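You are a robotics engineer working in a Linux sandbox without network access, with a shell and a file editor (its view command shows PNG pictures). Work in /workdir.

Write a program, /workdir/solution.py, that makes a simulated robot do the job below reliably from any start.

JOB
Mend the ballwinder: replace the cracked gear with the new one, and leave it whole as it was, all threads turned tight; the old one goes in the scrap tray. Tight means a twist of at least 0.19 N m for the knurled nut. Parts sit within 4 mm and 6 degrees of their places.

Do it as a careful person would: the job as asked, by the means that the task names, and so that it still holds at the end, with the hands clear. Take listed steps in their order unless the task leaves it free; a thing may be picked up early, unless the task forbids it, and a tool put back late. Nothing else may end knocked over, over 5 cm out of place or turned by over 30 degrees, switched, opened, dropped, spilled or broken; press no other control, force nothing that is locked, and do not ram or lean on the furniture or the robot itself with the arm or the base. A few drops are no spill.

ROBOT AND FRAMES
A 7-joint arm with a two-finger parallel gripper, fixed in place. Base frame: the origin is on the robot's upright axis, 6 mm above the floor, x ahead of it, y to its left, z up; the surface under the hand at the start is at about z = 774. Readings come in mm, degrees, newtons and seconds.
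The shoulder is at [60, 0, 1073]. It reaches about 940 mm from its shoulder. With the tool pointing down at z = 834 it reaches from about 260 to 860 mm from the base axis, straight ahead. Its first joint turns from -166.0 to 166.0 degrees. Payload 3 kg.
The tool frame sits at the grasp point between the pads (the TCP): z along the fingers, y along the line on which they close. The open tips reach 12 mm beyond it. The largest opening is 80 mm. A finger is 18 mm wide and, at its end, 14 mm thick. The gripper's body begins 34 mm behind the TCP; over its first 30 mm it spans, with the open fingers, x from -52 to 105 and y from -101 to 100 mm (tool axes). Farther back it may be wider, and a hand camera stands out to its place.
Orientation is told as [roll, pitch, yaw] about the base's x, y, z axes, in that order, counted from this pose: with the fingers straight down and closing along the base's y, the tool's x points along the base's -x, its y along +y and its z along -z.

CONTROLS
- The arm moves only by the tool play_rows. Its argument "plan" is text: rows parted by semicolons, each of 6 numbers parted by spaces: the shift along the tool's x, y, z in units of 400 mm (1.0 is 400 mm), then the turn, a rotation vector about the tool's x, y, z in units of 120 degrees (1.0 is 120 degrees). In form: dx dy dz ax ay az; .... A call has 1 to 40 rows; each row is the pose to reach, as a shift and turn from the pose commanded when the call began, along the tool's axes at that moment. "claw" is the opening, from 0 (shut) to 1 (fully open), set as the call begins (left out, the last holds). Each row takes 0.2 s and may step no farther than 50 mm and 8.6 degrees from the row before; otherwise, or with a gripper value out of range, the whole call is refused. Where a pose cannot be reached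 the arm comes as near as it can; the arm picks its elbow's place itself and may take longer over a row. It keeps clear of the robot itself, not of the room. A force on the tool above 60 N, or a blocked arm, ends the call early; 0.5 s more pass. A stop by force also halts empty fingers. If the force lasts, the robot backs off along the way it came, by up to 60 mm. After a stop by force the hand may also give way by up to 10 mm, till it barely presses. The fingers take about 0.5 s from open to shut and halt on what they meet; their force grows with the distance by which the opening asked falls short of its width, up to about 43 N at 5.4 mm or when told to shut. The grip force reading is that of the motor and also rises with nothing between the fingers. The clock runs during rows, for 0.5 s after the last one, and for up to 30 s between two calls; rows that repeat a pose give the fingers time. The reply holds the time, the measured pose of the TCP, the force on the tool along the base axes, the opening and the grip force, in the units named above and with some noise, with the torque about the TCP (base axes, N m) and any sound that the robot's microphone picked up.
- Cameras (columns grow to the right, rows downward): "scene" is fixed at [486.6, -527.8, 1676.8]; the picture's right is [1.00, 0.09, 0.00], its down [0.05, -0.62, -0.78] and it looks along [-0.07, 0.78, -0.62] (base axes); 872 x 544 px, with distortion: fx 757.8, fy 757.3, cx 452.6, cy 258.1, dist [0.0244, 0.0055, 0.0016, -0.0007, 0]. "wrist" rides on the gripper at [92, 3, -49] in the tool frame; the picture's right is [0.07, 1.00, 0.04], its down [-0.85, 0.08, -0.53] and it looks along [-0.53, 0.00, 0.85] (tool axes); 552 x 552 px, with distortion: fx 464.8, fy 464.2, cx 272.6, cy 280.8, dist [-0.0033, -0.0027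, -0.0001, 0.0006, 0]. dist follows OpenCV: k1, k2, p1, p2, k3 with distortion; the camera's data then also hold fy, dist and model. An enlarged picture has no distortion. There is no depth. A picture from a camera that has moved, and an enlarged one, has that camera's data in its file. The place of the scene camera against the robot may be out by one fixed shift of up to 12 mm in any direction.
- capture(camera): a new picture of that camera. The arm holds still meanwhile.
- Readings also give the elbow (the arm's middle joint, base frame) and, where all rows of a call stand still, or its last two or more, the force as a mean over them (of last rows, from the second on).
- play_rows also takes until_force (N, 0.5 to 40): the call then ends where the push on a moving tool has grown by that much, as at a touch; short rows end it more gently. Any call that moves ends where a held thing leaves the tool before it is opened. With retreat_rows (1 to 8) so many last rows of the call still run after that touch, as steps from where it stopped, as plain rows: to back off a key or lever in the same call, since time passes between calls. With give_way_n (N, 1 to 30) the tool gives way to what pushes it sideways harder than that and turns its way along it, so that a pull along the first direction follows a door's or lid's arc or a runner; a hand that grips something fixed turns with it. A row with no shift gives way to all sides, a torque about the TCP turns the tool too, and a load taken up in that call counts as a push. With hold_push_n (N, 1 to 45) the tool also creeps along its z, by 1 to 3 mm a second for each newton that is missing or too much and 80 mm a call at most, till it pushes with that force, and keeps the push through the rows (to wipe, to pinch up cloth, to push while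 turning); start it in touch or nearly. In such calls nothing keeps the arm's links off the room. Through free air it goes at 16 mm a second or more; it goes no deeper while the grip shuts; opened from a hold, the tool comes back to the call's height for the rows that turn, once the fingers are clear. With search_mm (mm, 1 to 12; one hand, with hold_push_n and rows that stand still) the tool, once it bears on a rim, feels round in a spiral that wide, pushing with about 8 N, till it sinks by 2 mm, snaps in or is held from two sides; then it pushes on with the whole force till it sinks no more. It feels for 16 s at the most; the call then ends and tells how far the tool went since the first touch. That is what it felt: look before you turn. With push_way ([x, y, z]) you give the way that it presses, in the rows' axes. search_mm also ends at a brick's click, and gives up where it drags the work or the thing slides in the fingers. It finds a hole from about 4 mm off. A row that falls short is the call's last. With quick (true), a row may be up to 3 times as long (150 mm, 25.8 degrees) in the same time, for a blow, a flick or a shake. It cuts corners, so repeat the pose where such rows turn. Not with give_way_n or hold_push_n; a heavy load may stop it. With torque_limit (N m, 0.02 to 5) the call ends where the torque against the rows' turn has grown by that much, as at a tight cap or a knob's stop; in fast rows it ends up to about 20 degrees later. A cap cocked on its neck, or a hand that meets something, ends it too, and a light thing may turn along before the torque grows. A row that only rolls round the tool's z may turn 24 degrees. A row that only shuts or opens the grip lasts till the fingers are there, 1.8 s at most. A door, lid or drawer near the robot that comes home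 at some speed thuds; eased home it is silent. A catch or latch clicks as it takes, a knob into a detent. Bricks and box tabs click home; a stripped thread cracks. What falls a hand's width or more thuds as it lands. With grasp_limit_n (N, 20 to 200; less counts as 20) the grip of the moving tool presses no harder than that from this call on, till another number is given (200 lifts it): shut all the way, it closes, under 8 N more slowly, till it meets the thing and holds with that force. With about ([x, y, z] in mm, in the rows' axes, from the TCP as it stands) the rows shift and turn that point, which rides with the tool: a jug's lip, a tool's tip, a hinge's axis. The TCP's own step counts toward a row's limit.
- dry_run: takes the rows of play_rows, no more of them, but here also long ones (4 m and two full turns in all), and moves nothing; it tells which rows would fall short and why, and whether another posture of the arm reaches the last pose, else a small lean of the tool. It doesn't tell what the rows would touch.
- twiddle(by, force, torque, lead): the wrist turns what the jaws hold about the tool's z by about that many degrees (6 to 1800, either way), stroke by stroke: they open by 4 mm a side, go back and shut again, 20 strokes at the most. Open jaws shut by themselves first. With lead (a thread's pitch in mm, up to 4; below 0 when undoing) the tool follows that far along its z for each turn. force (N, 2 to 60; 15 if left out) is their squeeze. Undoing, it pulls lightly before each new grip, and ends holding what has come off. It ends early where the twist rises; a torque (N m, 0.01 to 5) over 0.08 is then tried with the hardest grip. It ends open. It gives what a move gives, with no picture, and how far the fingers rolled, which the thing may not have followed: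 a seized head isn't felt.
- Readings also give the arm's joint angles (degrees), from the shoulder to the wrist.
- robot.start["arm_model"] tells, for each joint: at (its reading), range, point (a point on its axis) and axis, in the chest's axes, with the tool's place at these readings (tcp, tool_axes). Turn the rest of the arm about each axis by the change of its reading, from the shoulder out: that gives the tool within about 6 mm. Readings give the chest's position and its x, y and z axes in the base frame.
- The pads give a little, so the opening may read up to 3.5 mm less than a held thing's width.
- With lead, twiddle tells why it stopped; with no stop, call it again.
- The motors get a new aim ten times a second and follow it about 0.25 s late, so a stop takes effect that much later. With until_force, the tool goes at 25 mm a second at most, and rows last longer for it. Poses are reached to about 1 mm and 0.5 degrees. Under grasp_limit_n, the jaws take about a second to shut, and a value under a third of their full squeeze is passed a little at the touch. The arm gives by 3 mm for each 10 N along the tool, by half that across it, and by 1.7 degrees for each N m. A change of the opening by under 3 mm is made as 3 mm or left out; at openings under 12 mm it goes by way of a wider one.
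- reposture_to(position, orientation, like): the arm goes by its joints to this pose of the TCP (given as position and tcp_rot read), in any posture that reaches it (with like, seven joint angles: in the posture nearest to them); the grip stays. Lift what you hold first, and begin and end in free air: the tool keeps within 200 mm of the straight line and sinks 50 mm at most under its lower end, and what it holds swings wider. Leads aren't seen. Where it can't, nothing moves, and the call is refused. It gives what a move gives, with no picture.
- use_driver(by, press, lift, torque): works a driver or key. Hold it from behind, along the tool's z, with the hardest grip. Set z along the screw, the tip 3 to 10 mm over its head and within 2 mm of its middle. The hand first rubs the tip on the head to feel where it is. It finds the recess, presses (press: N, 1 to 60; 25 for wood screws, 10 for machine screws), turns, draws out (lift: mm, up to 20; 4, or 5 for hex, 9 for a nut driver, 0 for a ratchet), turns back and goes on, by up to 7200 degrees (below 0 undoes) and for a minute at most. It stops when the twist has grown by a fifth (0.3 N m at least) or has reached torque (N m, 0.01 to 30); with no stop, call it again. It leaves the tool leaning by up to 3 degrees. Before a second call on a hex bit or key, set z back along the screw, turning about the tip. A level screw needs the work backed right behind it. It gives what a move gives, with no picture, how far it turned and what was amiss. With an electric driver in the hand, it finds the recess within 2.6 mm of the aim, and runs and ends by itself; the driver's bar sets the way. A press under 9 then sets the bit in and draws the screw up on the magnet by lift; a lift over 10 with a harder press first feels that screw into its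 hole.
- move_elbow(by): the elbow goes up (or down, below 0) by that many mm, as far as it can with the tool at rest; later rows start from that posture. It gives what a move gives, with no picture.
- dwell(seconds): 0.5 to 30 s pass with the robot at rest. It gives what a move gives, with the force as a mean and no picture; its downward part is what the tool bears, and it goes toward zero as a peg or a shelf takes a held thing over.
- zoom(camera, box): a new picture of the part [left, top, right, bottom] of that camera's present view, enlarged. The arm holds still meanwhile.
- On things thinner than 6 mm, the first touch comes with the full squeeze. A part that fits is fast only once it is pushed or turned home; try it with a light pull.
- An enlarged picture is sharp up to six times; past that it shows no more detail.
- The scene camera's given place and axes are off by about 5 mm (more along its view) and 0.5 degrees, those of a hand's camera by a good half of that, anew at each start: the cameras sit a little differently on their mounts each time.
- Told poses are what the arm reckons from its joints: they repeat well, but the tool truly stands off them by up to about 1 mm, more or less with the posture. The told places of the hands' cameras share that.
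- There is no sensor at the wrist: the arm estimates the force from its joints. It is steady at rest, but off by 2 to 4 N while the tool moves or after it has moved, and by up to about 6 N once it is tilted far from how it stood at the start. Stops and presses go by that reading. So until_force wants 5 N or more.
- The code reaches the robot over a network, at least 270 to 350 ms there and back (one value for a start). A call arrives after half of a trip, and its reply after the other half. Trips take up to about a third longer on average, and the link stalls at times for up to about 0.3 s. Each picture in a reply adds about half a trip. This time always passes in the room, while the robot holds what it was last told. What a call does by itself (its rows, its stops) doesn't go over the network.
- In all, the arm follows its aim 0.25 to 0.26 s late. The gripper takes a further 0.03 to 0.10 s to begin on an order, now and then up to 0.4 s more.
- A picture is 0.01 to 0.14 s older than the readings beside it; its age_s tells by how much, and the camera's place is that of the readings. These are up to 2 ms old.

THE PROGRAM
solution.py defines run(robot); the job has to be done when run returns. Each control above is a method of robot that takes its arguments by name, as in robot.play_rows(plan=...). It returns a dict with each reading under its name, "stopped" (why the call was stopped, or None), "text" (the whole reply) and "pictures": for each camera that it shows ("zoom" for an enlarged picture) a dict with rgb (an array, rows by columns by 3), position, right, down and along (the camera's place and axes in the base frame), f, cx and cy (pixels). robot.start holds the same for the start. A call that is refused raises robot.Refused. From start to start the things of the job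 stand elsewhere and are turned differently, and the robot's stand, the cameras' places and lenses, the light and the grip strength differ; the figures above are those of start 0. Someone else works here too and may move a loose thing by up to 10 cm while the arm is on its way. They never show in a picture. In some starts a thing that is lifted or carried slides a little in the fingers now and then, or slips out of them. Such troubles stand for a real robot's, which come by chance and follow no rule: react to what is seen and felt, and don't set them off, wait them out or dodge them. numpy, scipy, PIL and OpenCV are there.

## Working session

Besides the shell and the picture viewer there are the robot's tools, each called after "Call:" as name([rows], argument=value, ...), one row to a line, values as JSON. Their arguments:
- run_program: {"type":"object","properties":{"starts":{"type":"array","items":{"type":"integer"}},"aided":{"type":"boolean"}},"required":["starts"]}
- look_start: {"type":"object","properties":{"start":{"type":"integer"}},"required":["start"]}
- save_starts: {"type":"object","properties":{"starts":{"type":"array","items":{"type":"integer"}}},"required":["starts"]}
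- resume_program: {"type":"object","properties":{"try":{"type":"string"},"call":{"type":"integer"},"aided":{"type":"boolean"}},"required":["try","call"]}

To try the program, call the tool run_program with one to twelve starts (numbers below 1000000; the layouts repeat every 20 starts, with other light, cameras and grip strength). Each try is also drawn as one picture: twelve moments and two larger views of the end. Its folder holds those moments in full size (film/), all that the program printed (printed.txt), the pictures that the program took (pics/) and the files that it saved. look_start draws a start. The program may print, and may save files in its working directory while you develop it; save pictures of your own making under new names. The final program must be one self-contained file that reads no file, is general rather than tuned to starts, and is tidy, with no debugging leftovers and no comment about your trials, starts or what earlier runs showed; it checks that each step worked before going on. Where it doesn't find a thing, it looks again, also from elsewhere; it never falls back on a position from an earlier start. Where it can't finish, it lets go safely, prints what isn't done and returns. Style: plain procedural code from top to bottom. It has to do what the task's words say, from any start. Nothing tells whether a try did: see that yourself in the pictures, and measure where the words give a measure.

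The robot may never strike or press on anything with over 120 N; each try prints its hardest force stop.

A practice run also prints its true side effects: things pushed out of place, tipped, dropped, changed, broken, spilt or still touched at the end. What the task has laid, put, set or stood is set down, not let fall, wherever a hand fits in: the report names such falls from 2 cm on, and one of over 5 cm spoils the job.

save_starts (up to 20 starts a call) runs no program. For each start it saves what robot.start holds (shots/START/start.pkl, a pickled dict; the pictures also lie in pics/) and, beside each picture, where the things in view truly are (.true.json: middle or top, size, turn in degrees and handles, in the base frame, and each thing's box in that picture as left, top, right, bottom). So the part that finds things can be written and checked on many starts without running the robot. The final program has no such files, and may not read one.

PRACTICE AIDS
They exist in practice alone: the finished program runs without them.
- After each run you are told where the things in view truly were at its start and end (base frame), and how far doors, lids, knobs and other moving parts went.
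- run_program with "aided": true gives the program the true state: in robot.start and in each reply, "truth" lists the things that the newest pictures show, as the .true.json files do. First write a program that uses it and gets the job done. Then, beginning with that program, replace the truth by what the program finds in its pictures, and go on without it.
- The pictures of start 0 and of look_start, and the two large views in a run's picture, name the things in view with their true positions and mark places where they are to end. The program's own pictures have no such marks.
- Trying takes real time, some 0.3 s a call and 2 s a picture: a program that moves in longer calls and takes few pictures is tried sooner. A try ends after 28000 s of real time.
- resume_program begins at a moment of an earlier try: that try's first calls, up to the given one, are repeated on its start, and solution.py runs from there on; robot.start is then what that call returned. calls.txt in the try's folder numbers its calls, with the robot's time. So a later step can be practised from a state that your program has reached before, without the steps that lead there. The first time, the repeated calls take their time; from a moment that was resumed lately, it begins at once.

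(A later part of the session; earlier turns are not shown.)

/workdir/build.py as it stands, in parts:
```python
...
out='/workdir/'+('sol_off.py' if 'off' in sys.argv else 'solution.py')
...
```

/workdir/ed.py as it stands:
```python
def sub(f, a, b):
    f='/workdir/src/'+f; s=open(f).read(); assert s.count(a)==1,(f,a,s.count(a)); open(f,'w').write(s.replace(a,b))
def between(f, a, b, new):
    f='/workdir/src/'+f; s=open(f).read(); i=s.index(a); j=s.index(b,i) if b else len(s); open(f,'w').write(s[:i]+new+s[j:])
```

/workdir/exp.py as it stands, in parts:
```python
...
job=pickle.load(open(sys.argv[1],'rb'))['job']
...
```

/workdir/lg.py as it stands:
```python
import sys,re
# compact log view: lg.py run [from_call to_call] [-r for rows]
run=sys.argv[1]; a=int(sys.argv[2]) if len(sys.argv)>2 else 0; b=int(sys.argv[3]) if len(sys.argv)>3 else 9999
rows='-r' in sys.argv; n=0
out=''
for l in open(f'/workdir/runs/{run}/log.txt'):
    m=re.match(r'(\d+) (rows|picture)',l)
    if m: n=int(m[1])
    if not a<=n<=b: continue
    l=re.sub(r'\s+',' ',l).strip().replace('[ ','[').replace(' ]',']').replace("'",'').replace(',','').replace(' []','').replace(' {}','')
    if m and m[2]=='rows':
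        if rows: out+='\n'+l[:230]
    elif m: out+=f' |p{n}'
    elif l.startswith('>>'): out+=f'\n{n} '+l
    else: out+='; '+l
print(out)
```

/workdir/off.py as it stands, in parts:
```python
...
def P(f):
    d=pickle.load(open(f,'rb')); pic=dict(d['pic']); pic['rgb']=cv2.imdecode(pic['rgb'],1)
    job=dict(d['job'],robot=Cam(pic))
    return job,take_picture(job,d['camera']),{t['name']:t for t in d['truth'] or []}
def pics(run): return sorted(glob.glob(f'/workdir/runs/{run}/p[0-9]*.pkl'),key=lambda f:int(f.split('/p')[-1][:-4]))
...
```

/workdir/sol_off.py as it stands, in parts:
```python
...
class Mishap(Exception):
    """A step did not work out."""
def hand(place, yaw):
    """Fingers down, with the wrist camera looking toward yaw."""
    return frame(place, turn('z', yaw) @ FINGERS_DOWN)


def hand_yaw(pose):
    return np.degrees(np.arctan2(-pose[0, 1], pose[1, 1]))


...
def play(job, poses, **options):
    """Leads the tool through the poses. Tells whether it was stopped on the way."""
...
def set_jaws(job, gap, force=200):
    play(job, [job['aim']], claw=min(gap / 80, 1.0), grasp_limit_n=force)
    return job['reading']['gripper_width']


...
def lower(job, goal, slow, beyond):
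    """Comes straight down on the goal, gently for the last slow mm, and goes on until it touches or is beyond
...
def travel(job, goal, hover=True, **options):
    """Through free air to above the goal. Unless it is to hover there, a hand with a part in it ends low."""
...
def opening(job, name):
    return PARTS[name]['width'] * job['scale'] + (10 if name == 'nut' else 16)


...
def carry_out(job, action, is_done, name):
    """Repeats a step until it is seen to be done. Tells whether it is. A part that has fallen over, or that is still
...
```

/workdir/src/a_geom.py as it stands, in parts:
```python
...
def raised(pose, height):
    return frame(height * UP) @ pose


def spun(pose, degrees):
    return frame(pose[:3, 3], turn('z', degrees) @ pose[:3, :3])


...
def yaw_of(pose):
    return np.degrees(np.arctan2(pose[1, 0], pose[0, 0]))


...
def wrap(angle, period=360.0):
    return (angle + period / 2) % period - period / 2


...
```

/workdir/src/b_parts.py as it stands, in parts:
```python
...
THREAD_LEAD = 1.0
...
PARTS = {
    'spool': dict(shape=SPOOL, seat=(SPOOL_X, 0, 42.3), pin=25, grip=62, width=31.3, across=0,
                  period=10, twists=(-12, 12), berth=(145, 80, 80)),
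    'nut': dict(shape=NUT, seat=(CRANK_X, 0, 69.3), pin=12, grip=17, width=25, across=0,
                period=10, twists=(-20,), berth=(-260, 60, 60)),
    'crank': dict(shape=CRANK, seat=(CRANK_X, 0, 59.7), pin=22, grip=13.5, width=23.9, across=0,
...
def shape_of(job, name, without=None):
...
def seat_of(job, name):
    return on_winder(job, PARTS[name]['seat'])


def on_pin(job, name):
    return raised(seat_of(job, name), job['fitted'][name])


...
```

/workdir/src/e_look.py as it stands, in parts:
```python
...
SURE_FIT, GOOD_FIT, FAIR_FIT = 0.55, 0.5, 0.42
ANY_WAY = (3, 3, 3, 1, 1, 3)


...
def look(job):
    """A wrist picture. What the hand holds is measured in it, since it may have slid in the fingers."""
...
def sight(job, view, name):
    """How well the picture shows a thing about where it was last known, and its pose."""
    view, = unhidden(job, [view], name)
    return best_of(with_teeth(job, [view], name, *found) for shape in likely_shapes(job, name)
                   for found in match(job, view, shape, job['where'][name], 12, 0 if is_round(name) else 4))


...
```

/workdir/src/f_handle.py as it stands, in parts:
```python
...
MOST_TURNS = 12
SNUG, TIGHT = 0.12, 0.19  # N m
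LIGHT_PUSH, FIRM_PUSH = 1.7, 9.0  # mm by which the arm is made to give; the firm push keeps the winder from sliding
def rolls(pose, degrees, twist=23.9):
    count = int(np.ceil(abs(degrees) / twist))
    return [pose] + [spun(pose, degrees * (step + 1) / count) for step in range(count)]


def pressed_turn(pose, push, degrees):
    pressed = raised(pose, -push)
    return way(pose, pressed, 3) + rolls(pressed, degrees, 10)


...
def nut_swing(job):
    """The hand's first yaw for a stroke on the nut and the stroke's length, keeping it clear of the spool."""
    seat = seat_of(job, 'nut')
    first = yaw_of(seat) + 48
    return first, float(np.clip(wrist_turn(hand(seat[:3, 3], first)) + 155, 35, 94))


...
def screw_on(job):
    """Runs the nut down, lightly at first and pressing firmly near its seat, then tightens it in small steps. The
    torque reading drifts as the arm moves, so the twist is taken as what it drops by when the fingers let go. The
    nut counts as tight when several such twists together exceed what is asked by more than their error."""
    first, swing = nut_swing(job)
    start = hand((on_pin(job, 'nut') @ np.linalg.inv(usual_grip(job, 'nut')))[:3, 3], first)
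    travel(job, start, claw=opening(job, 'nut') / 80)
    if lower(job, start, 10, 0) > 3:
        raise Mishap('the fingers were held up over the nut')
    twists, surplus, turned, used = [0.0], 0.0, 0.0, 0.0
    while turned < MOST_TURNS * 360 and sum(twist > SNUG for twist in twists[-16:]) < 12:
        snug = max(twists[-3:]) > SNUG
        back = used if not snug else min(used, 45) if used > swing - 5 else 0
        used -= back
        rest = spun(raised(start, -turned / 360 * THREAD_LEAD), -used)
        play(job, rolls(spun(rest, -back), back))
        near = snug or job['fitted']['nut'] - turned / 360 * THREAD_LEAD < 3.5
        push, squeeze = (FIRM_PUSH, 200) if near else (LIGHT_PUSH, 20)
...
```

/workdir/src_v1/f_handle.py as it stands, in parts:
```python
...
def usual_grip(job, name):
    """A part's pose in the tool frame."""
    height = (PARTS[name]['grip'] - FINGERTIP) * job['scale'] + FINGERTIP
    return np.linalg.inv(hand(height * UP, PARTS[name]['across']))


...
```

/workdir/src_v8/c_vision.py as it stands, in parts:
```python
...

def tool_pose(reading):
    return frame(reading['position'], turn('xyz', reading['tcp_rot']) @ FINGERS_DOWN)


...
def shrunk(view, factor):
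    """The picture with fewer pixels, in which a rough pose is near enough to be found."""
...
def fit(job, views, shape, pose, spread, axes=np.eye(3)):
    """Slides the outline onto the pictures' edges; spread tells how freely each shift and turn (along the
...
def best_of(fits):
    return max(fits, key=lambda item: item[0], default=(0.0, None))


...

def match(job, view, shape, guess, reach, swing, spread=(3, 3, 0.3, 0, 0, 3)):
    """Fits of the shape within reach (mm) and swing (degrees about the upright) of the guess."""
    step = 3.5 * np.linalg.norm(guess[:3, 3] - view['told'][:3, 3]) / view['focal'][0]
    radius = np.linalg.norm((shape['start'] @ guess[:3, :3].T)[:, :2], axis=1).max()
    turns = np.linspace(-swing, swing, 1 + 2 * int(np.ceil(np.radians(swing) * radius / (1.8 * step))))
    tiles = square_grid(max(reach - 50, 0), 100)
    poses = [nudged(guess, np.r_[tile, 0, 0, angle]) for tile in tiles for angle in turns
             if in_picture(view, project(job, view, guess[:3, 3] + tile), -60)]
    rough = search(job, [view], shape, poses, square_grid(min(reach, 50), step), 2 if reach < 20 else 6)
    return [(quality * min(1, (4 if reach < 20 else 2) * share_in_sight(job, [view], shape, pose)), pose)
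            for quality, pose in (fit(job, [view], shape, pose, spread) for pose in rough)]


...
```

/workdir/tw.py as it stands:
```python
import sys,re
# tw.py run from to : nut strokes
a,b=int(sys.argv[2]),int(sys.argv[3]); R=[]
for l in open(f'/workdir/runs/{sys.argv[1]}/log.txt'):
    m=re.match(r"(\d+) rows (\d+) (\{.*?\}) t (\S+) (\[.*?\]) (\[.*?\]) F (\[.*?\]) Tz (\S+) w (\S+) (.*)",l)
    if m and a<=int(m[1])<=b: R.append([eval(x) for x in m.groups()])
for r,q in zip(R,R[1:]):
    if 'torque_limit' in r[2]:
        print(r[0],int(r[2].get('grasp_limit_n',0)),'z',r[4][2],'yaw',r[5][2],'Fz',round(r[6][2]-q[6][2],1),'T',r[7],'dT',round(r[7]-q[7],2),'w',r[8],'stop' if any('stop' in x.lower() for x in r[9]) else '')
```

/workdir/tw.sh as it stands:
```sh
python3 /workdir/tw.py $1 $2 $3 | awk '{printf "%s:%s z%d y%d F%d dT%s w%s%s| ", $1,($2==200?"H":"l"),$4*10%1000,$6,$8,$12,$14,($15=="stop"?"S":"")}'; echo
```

```bash
cd /workdir && sh tw.sh 052_start210 0 999; grep BASE runs/052_start210/log.txt; python3 lg.py 052_start210 66 90 -r | cut -c1-150
```

```text
4:l z52 y-63 F1 dT-0.02 w27.0| 7:l z48 y-63 F2 dT-0.02 w27.0| 10:l z52 y-62 F3 dT-0.07 w26.8| 13:l z50 y-63 F4 dT0.0 w27.2| 16:l z50 y-63 F4 dT-0.01 w26.8| 19:l z46 y-63 F2 dT0.05 w26.8| 22:l z40 y-62 F1 dT-0.06 w26.6| 25:l z36 y-63 F3 dT-0.05 w26.6| 28:l z36 y-63 F3 dT-0.03 w26.5| 31:H z33 y-63 F16 dT-0.03 w25.7| 34:H z32 y-63 F14 dT0.01 w25.4| 37:H z33 y-62 F14 dT-0.06 w25.2| 40:H z30 y-62 F14 dT0.01 w24.8| 43:H z30 y-63 F14 dT0.0 w24.7| 46:H z29 y-62 F14 dT-0.02 w24.8| 49:H z23 y-62 F14 dT-0.02 w24.8| 52:H z23 y-62 F14 dT-0.01 w25.0| 55:H z17 y-63 F14 dT0.04 w25.2| 58:H z17 y-62 F14 dT-0.01 w25.4| 61:H z16 y-47 F0 dT-0.07 w25.6S| 64:H z7 y-51 F17 dT0.21 w25.7| 67:H z3 y-56 F17 dT0.2 w25.7| 70:H z9 y-61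 F11 dT0.24 w25.9| 73:H z6 y-21 F11 dT0.2 w25.9| 76:H z6 y-26 F9 dT0.19 w26.1| 79:H z5 y-31 F12 dT0.39 w26.1| 

66 rows 1 t 759.0 [523.1 496.5 900.5] [0.1 0.0 -52.2] F [2.0 0.9 -0.6] Tz 0.0 w 35.6
67 rows 9 {claw: 0.0 grasp_limit_n: 200.0 torque_limit: 0.8} t 761.9 [524.5 498.3 900.3] [0.1 0.0 -56.5] F [-5.9 -1.1 16.7] Tz 0.16 w 25.7
68 rows 1 {claw: 0.45 grasp_limit_n: 200.0} t 763.4 [524.9 498.2 900.2] [0.1 -0.1 -56.8] F [0.3 -0.6 -0.7] Tz -0.04 w 35.8 [mean force: [0.06 -0.43 -0
69 rows 1 t 764.4 [523.0 496.4 900.8] [0.1 -0.1 -57.3] F [0.6 -0.5 0.0] Tz -0.02 w 35.8
70 rows 9 {claw: 0.0 grasp_limit_n: 200.0 torque_limit: 0.8} t 767.3 [524.6 498.5 900.9] [0.2 0.0 -61.6] F [2.4 -1.6 12.8] Tz 0.28 w 25.9
71 rows 1 {claw: 0.45 grasp_limit_n: 200.0} t 769.2 [523.5 499.3 900.7] [0.2 -0.1 -61.9] F [0.7 -0.4 0.9] Tz 0.04 w 35.8 [mean force: [0.77 -0.31 0.77
72 rows 3 t 770.6 [523.1 496.8 900.2] [-0.4 0.2 -16.7] F [0.7 1.0 0.6] Tz -0.07 w 35.8
73 rows 9 {claw: 0.0 grasp_limit_n: 200.0 torque_limit: 0.8} t 773.5 [524.2 498.1 900.6] [-0.4 0.1 -21.4] F [0.7 0.1 12.8] Tz 0.27 w 25.9
74 rows 1 {claw: 0.45 grasp_limit_n: 200.0} t 775.1 [524.3 498.1 900.5] [-0.4 0.2 -21.7] F [-0.7 -1.1 0.9] Tz 0.07 w 36.0 [mean force: [-0.77 -1.13 1.
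75 rows 1 t 776.2 [523.9 496.9 900.9] [0.1 0.2 -22.2] F [0.1 -0.8 -1.4] Tz 0.06 w 36.0
76 rows 9 {claw: 0.0 grasp_limit_n: 200.0 torque_limit: 0.8} t 779.1 [524.4 498.0 900.6] [0.2 0.0 -26.3] F [4.5 3.8 9.3] Tz 0.28 w 26.1
77 rows 1 {claw: 0.45 grasp_limit_n: 200.0} t 781.2 [524.5 497.7 900.5] [0.1 0.0 -26.4] F [-0.1 0.5 0.0] Tz 0.09 w 36.2 [mean force: [-0.45 0.47 0.17]
78 rows 1 t 782.2 [523.1 497.1 900.9] [0.1 0.0 -26.9] F [1.3 -0.1 0.3] Tz 0.09 w 36.2
79 rows 9 {claw: 0.0 grasp_limit_n: 200.0 torque_limit: 0.8} t 785.1 [524.1 498.4 900.5] [0.2 -0.2 -31.2] F [0.6 1.4 12.2] Tz 0.38 w 26.1
80 rows 1 {claw: 0.45 grasp_limit_n: 200.0} t 787.2 [523.8 498.7 900.4] [0.2 -0.2 -31.4] F [-0.5 -0.8 -0.3] Tz -0.01 w 36.2 [mean force: [-0.61 -0.86 
81 rows 6 {until_force: 8.0} t 789.3 [523.1 496.9 921.5] [0.2 -0.2 -31.9] F [0.2 0.6 -0.1] Tz 0.01 w 36.2; feel False short by 0.0
82 rows 2 t 790.5 [523.0 496.6 965.9] [0.2 -0.2 -31.9] F [0.6 0.9 -1.0] Tz -0.1 w 36.2
82 >> locate nut
83 rows 2 {claw: 1.0} t 792.0 [523.2 496.6 965.9] [-0.1 -0.3 -31.9] F [0.2 -0.4 -1.0] Tz -0.07 w 79.9 |p84; match 0.48 [1.2 0.8 0.1 -1.6]; match 0.49 
```

```bash
cd /workdir && python3 - <<'E'
from ed import *
between('f_handle.py','def screw_on(job):','# ---------------------------------------------------------------- taking','''def winder_yaw(job):
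    quality, pose = sight(job, look(job), 'winder')
    if quality > FAIR_FIT:
        job['where']['winder'] = pose
    return yaw_of(job['where']['winder'])


def screw_on(job):
    """Runs the nut down, lightly at first and pressing firmly near its seat, then tightens it in small steps. The
    torque reading drifts as the arm moves, so the twist is taken as what it drops by when the fingers let go. The
    nut counts as tight when several such twists together exceed what is asked by more than their error, or when the
    winder turns along in spite of the push, which takes more still."""
    first, swing = nut_swing(job)
    start = hand((on_pin(job, 'nut') @ np.linalg.inv(usual_grip(job, 'nut')))[:3, 3], first)
    travel(job, start, claw=opening(job, 'nut') / 80)
    if lower(job, start, 10, 0) > 3:
        raise Mishap('the fingers were held up over the nut')
    twists, surplus, turned, used, heading = [0.0], 0.0, 0.0, 0.0, yaw_of(job['where']['winder'])
    while turned < MOST_TURNS * 360 and sum(twist > SNUG for twist in twists[-16:]) < 12:
        snug, sunk = max(twists[-3:]) > SNUG, turned / 360 * THREAD_LEAD
        back = used if not snug else min(used, 45) if used > swing - 5 else 0
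        used -= back
        rest = spun(raised(start, -sunk), -used)
        play(job, rolls(spun(rest, -back), back))
        push, squeeze = (FIRM_PUSH, 200) if snug or job['fitted']['nut'] - sunk < 3.5 else (LIGHT_PUSH, 20)
        stroke, limit = (5, 0.8) if snug else (swing, 0.25)
        stopped = play(job, [rest] * 4 + pressed_turn(rest, push, -stroke),
                       claw=0.0, grasp_limit_n=squeeze, torque_limit=limit)
        loaded = job['reading']
        set_jaws(job, opening(job, 'nut'))
        if loaded['gripper_width'] < 0.7 * PARTS['nut']['width']:
            raise Mishap('the fingers lost the nut')
        twists.append(limit if stopped else loaded['ft_torque'][2] - job['reading']['ft_torque'][2])
        surplus = max(0.0, surplus + min(twists[-1] - TIGHT, 0.15))
        if surplus > 0.24 or (snug and wrap(heading - winder_yaw(job)) > 7):
            return
        stroke = wrap(hand_yaw(rest) - hand_yaw(job['aim']))
        turned, used = turned + stroke, used + stroke
    raise Mishap('the nut does not come tight')


''')
E
python3 exp.py runs/050_start210/p243.pkl <<'E'
global TIGHT
TIGHT = 2
job['fitted']['nut'] = 5.5; job['astray'] = None
print(carry_out(job, fasten, is_seated, 'nut'))
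E
```

```text
(no output)
```

Call:
resume_program(try="050_start210", call=243, aided=true)

```text
start 210: the program ran to its end; ended at 1214 s after 336 calls; force stops 0; side effects: none; picture: runs/053_start210/film.png
truly, at the start (base frame, mm): ballwinder base middle [580.0, 473.0, 853.0], turned -23.0 degrees; large gear middle [523.0, 498.0, 855.0], turned -23.0 degrees; new gear middle [671.0, 281.0, 823.0], turned -86.0 degrees; gear cover middle [569.0, 478.0, 859.0], turned -23.0 degrees; winding spool middle [614.0, 458.0, 896.0], turned -23.0 degrees; crank middle [502.0, 507.0, 891.0], turned 157.0 degrees; knurled nut middle [523.0, 497.0, 892.0], turned -23.0 degrees; scrap top [477.0, 629.0, 816.0], turned -1.0 degrees; small orange t-shirt middle [148.0, 651.0, 820.0], its own corners (two of the hem, then the upper outer ends) [[208.0, 599.0, 790.0], [151.0, 643.0, 790.0], [182.0, 756.0, 790.0], [134.0, 558.0, 790.0]], the middle of its top edge [104.0, 726.0, 794.0], 20% lying open; scrap tray middle [477.0, 629.0, 822.0], turned -1.0 degrees
truly, at the end (base frame, mm): ballwinder base middle [470.0, 478.0, 852.0], turned -173.0 degrees; large gear middle [532.0, 486.0, 855.0], turned -174.0 degrees; gear cover middle [481.0, 479.0, 858.0], turned -173.0 degrees; winding spool middle [433.0, 473.0, 894.0], turned -179.0 degrees; crank middle [554.0, 487.0, 892.0], turned 5.0 degrees; knurled nut middle [531.0, 485.0, 892.0], turned -33.0 degrees; cracked gear middle [478.0, 630.0, 827.0], turned -1.0 degrees; scrap top [478.0, 630.0, 816.0], turned -1.0 degrees; purple project board middle [610.0, 447.0, 800.0], turned -42.0 degrees; scrap tray middle [478.0, 630.0, 822.0], turned -1.0 degrees; ballwinder leaflet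 middle [739.0, 749.0, 921.0], turned -44.0 degrees; iron heat dial middle [434.0, 853.0, 868.0], turned to 0.0 degrees (shut 0.0, open 270.0); iron middle [424.0, 842.0, 864.0], turned 46.0 degrees; starch bottle trigger middle [952.0, 601.0, 969.0], turned to -0.0 degrees (shut 0.0, open 20.0); tape measure middle [935.0, 384.0, 820.0], turned -102.0 degrees
truly, parts that move: iron heat dial turns from 0 (shut) to 270 (open) degrees: 0 at the start, 0 to 0 on the way, 0 at the end; starch bottle trigger turns from 0 (shut) to 20 (open) degrees: -0 at the start, -0 to -0 on the way, -0 at the end
call 118 Trouble: the nut does not come tight.
call 195 Trouble: the nut does not come tight.
call 263 Trouble: the nut does not come tight.
call 280 Trouble: the fingers were held up over the nut.
call 287 Trouble: the fingers were held up over the nut.
call 294 Trouble: the fingers were held up over the nut.
call 301 Trouble: the fingers were held up over the nut.
call 308 Trouble: the fingers were held up over the nut.
call 315 Trouble: the fingers were held up over the nut.
call 322 Trouble: the fingers were held up over the nut.
call 329 Trouble: the fingers were held up over the nut.
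call 336 Trouble: the fingers were held up over the nut.
False
```

```bash
cd /workdir && r=$(ls runs | tail -1); sh tw.sh $r 55 999; python3 lg.py $r 60 200 | cut -c1-2000
```

```text
55:H z22 y-63 F13 dT-0.01 w25.2| 58:H z17 y-62 F14 dT0.02 w25.4| 61:H z16 y-56 F0 dT-0.07 w25.6S| 64:H z8 y-60 F10 dT0.11 w25.7| 68:H z7 y-20 F17 dT0.24 w25.7| 72:H z7 y-25 F16 dT0.33 w25.9| 76:H z0 y-29 F16 dT0.47 w25.9| 80:H z0 y-35 F10 dT0.24 w26.1| 84:H z3 y-40 F15 dT0.4 w26.3| 88:H z3 y-45 F14 dT0.17 w26.3| 92:H z3 y-50 F16 dT0.45 w26.3| 96:H z1 y-56 F12 dT-0.04 w26.5| 100:H z3 y-60 F8 dT0.06 w26.5| 104:H z5 y-20 F17 dT0.2 w26.5| 108:H z8 y-25 F13 dT0.36 w26.5| 112:H z7 y-30 F14 dT0.49 w26.5| 116:H z6 y-35 F11 dT0.29 w26.5| 138:H z995 y-12 F1 dT0.21 w24.8S| 141:H z994 y-16 F14 dT0.35 w24.8| 145:H z994 y-21 F13 dT0.28 w24.8| 149:H z993 y-26 F16 dT-0.03 w24.8| 153:H z995 y-30 F15 dT0.25 w24.8| 157:H z996 y-36 F13 dT0.51 w24.8| 161:H z997 y-41 F16 dT0.32 w24.7| 165:H z999 y-46 F15 dT0.39 w24.8| 169:H z990 y-51 F12 dT0.28 w24.8| 173:H z990 y-56 F15 dT0.15 w24.8| 177:H z987 y-61 F15 dT0.24 w24.8| 181:H z992 y-21 F15 dT0.08 w25.0| 185:H z993 y-26 F16 dT0.19 w24.8| 189:H z998 y-31 F16 dT0.07 w25.0| 193:H z995 y-36 F15 dT0.39 w25.0| 215:H z984 y-104 F18 dT0.06 w25.7| 218:H z993 y-86 F0 dT0.15 w25.4S| 221:H z993 y-91 F18 dT0.32 w25.4| 225:H z991 y-95 F21 dT0.61 w25.6| 229:H z973 y-99 F-1 dT0.21 w25.7S| 233:H z982 y-102 F0 dT-0.01 w25.6S| 237:H z979 y-73 F19 dT0.31 w26.5| 241:H z985 y-78 F17 dT0.33 w26.3| 245:H z984 y-83 F20 dT0.33 w25.9| 249:H z984 y-88 F17 dT0.58 w25.4| 253:H z979 y-93 F17 dT0.39 w25.0| 257:H z974 y-96 F1 dT-0.01 w24.8S| 261:H z971 y-99 F0 dT-0.06 w24.8S| 
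 |p66; match 0.59 [0.7 1. -0.1 0.]; match 0.54 [-0.1 1.4 -0. 0.1] |p70; match 0.38 [-0.3 -0.8 0. -1.6]; match 0.36 [-0.4 -0.8 0. -1.5] |p74; match 0.43 [-0.4 0.6 -0.1 -1.1]; match 0.43 [-0.3 0.6 -0.2 -1.1] |p78; match 0.33 [1.1 -0.1 0.1 0.6]; match 0.42 [-0.1 -1.2 0.2 -0.3]; BASE 80 [1. -2. 0. -3.] |p82; match 0.4 [1.2 -0.6 -0.2 -0.4]; match 0.46 [0.2 -1. -0.2 -1.4] |p86; match 0.38 [-1.4 -1.6 0.2 -1.3]; match 0.47 [-1.4 -1.6 0.3 -1.4]; BASE 88 [-3. -5. 0. -4.] |p90; match 0.39 [0. -2.9 -0.1 -3.7]; match 0.39 [-0.1 -3. -0.1 -3.8]; BASE 92 [-1. -3. 0. -4.] |p94; match 0.26 [0.3 -3.1 0.1 -5.1]; match 0.24 [0.8 -3.1 -0.1 -4.7]; BASE 96 [-4. -4. 0. -5.] |p98; match 0.19 [-3. -11.4 -0. -4.3]; match 0.2 [0.7 -5.8 -0.1 -5.1]; BASE 100 [-2. -4. 0. -4.] |p102; match 0.18 [-1.3 8. -0.1 -1.6]; match 0.21 [8.6 -1.4 0. -4.5]; BASE 104 [-1. -2. 0. -4.] |p106; match 0.14 [2.8 5.4 0. -4.2]; match 0.14 [-9.6 -8. 0. -2.6]; BASE 108 [-3. -4. 0. -4.] |p110; match 0.18 [13.2 -4.2 -0. -3.5]; match 0.16 [-8.2 -2.6 -0. -3.7]; BASE 112 [-4. -3. 0. -4.] |p114; match 0.14 [6.9 13.4 -0.1 -3.2]; match 0.16 [7.5 4.4 0. -5.]; BASE 116 [-4. -2. 0. -4.] |p118; match 0.14 [13. 2.7 -0.1 -2.5]; match 0.17 [10.9 9.6 -0.1 -4.2]; !! the nut does not come tight; feel False short by 0.0
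121 >> locate nut |p123; match 0.12 [2.1 -2.1 0.1 -1.2]; match 0.12 [-0. -1.2 -0. -4.]
123 >> seek winder |p125 |p127 |p129 |p131; scan winder (False 0.51 ) |p134; match 0.45 [-0.1 0.2 0.2 0.1]; match 0.44 [-0.1 0.1 0.3 0.1]; pose_on_pin nut (0.65 -0.2 array([0.2 -0.5 -0.2 0.2 0.1 0.]))
134 >> screw_on; lower 0.0; BASE 138 [3. 2. 0. 2.]; BASE 141 [-2. -2. 0. -3.] |p143; match 0.41 [-0.1 0.5 -0.1 -1.8]; match 0.41 [-0. 0.5 -0.2 -1.9]; BASE 145 [-3. -2. 0. -4.] |p147; match 0.38 [-1.5 -1.8 0.1 -5.3]; match 0.34 [-1.7 -1. 0. -5.2]; BASE 149 [-4. -2. 0. -5.] |p151; match 0.19 [-7. -3.1 -0.1 -4.1]; match 0.23 [-3.9 -7.3 -0.1 -4.2]; BASE 153 [-3. -3. 0. -3.] |p155; match 0.18 [-11.2 3.9 -0.1 -4.7]; match 0.16 [-8.1 -12.6 0. -1.7]; BASE 157 [-3. -2. 0. -4.] |p159; match 0.15 [12.1 3.1 0. -1.6]; match 0.14 [12. 1. -0.1 -1.]; BASE 161 [-4. -3. 0. -5.] |p163; match 0.18 [7.2 -5.8 -0.1 -4.2]; match 0.16 [4.1 -5.7 -0.1 -4.1]; BASE 165 [-5. -1. 0. -4.] |p167; match 0.16 [9.8 -7.8 -0. -5.2]; match 0.12 [-2.8 -5.7 -0.1 -3.]; BASE 169 [-4. 1. 0. -4.] |p171; match 0.15 [13.1 -8.4 0. -2.8]; match 0.15 [-3.7 -9.6 0. -3.8]; BASE 173 [-6. -1. -1. -5.] |p175; match 0.11 [2.8 -9. 0.1 -3.3]; match 0.11 [-8.7 -12.3 -0. -3.5]; BASE 177 [-6. 0. 0. -4.] |p179; match 0.1 [-12.7 -5.6 0.1 1.9]; match 0.11 [0.9 -12.6 0.1 -1.3]; BASE 181 [-3. 5. 0. -5.] |p183; match 0.11 [0.1 7.4 0. 2.9]; match 0.12 [-1.6 8.6 0.1 4.]; BASE 185 [-5. 1. 0. -5.] |p187; match 0.12 [-4.6 5.4 -0.2 0.7]; match 0.14 [-4.5 5. 0.1 0.9]; BASE 189 [-4. 1. 0. -5.] |p191; match 0.1 [3.4 -4.4 0. 1.4]; match 0.1 [-12.4 -9.8 -0.1 -0.9]; BASE 193 [-6. 2. 0. -4.] |p195; match 0.13 [-4.7 9.2 -0. 3.6]; match 0.09 [1.5 12.4 0.1 0.8]; !! the nut does not come tight; feel False short by 0.0
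198 >> locate nut |p200; match 0.17 [4.7 -1.3 -0.1 1.3]; match 0.11 [12.5 -10.2 0.1 4.2]
200 >> seek winder
```

```bash
cd /workdir && python3 - <<'E'
from ed import *
between('f_handle.py','def winder_yaw(job):','def screw_on(job):','''def turns_along(job):
    """Whether the winder is seen to have turned with the nut."""
    views, winder, nut = [shrunk(look(job), 0.5)], job['where']['winder'], seat_of(job, 'nut')
    guesses = [spun(nut, -angle) @ np.linalg.inv(nut) @ winder for angle in range(0, 75, 3)]
    quality, pose = best_of(fit(job, views, shape_of(job, 'winder'), guess, ON_THE_LEVEL) for guess in guesses)
    if quality > FAIR_FIT and wrap(yaw_of(winder) - yaw_of(pose)) > 7:
        job['where']['winder'] = pose
        return True
    return False


''')
sub('f_handle.py',"(snug and wrap(heading - winder_yaw(job)) > 7)","(snug and turns_along(job))")
sub('f_handle.py',"twists, surplus, turned, used, heading = [0.0], 0.0, 0.0, 0.0, yaw_of(job['where']['winder'])","twists, surplus, turned, used = [0.0], 0.0, 0.0, 0.0")
sub('c_vision.py',"spread=(3, 3, 0.3, 0, 0, 3)","spread=ON_THE_LEVEL")
sub('c_vision.py',"def tool_pose(reading):","ON_THE_LEVEL, ANY_WAY = (3, 3, 0.3, 0, 0, 3), (3, 3, 3, 1, 1, 3)  # how freely a fit may shift and turn\n\n\ndef tool_pose(reading):")
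sub('e_look.py',"ANY_WAY = (3, 3, 3, 1, 1, 3)\n","")
E
cat > ty3.py <<'E'
from off import *
run=sys.argv[1]; w=None
for f in pics(run):
    n=int(f.split('/p')[-1][:-4])
    if not int(sys.argv[2])<=n<=int(sys.argv[3]): continue
    job,v,T=P(f)
    if w is None: w=job['where']['winder']
    job['where']['winder']=w; nut=seat_of(job,'nut'); out=[]
    for fac in (0.5,0.35):
        t=time.time(); vs=[shrunk(v,fac)]
        F=[fit(job,vs,shape_of(job,'winder'),spun(nut,-a)@np.linalg.inv(nut)@w,ON_THE_LEVEL) for a in range(0,75,3)]
        q,p=best_of(F); q2=max(f[0] for f in F if abs(wrap(yaw_of(f[1])-yaw_of(p)))>5)
        out.append('%.2f/%.2f %.1f (%.1fs)'%(q,q2,yaw_of(p),time.time()-t))
    print(n,'hand %.0f'%hand_yaw(job['aim']),'true',T['ballwinder base']['yaw'],*out)
E
python3 ty3.py 053_start210 60 120; python3 ty3.py 053_start210 140 196
```

```text
66 hand -61 true -23.0 0.67/0.33 -22.8 (0.7s) 0.64/0.33 -22.7 (0.6s)
70 hand -21 true -24.0 0.53/0.17 -23.4 (0.6s) 0.55/0.20 -24.2 (0.6s)
74 hand -26 true -24.0 0.51/0.21 -23.9 (0.6s) 0.50/0.20 -24.4 (0.6s)
78 hand -31 true -25.0 0.52/0.20 -24.3 (0.6s) 0.46/0.22 -25.0 (0.6s)
82 hand -36 true -26.0 0.53/0.19 -25.7 (0.6s) 0.48/0.26 -25.3 (0.6s)
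86 hand -41 true -28.0 0.55/0.22 -27.1 (0.6s) 0.51/0.22 -27.7 (0.6s)
90 hand -46 true -31.0 0.63/0.24 -30.0 (0.6s) 0.55/0.24 -30.5 (0.6s)
94 hand -51 true -35.0 0.68/0.22 -34.5 (0.6s) 0.55/0.24 -35.1 (0.6s)
98 hand -56 true -39.0 0.52/0.22 -38.0 (0.6s) 0.55/0.25 -38.8 (0.6s)
102 hand -61 true -43.0 0.66/0.23 -42.3 (0.6s) 0.59/0.27 -42.7 (0.6s)
106 hand -21 true -47.0 0.41/0.24 -46.7 (0.6s) 0.44/0.24 -45.5 (0.6s)
110 hand -26 true -51.0 0.39/0.32 -48.1 (0.6s) 0.64/0.27 -50.1 (0.6s)
114 hand -31 true -55.0 0.30/0.24 -52.8 (0.6s) 0.49/0.36 -56.9 (0.6s)
118 hand -36 true -59.0 0.27/0.22 -59.1 (0.6s) 0.47/0.27 -58.1 (0.6s)
143 hand -17 true -60.0 0.59/0.31 -60.5 (0.7s) 0.65/0.35 -60.4 (0.7s)
147 hand -22 true -65.0 0.45/0.30 -66.6 (0.7s) 0.65/0.31 -64.6 (0.7s)
151 hand -27 true -69.0 0.53/0.27 -68.5 (0.7s) 0.63/0.28 -68.5 (0.7s)
155 hand -32 true -72.0 0.29/0.25 -71.0 (0.7s) 0.41/0.37 -75.3 (0.7s)
159 hand -37 true -77.0 0.29/0.26 -71.7 (0.7s) 0.38/0.28 -72.7 (0.7s)
163 hand -42 true -81.0 0.40/0.23 -80.8 (0.7s) 0.42/0.25 -80.7 (0.8s)
167 hand -47 true -85.0 0.32/0.24 -82.6 (0.8s) 0.41/0.29 -82.7 (0.7s)
171 hand -52 true -89.0 0.35/0.25 -85.3 (0.7s) 0.43/0.26 -88.9 (0.6s)
175 hand -57 true -94.0 0.34/0.24 -91.8 (0.7s) 0.44/0.27 -94.6 (0.7s)
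179 hand -62 true -98.0 0.38/0.27 -98.6 (0.6s) 0.38/0.30 -96.1 (0.6s)
183 hand -22 true -103.0 0.26/0.24 -105.3 (0.6s) 0.32/0.29 -109.1 (0.6s)
187 hand -27 true -108.0 0.33/0.29 -108.8 (0.6s) 0.36/0.31 -108.7 (0.6s)
191 hand -32 true -113.0 0.30/0.24 -113.1 (0.6s) 0.33/0.29 -117.9 (0.6s)
195 hand -37 true -117.0 0.33/0.28 -117.4 (0.6s) 0.47/0.37 -117.2 (0.6s)
```

```bash
cd /workdir && python3 - <<'E'
from ed import *
sub('f_handle.py',"shrunk(look(job), 0.5)","shrunk(look(job), 0.4)")
E
awk 'length>120 {print FILENAME": "FNR": "length}' src/[a-g]*.py; cp -r src src_v9; python3 build.py dev && python3 -c "import solution"
```

```text
(no output)
```

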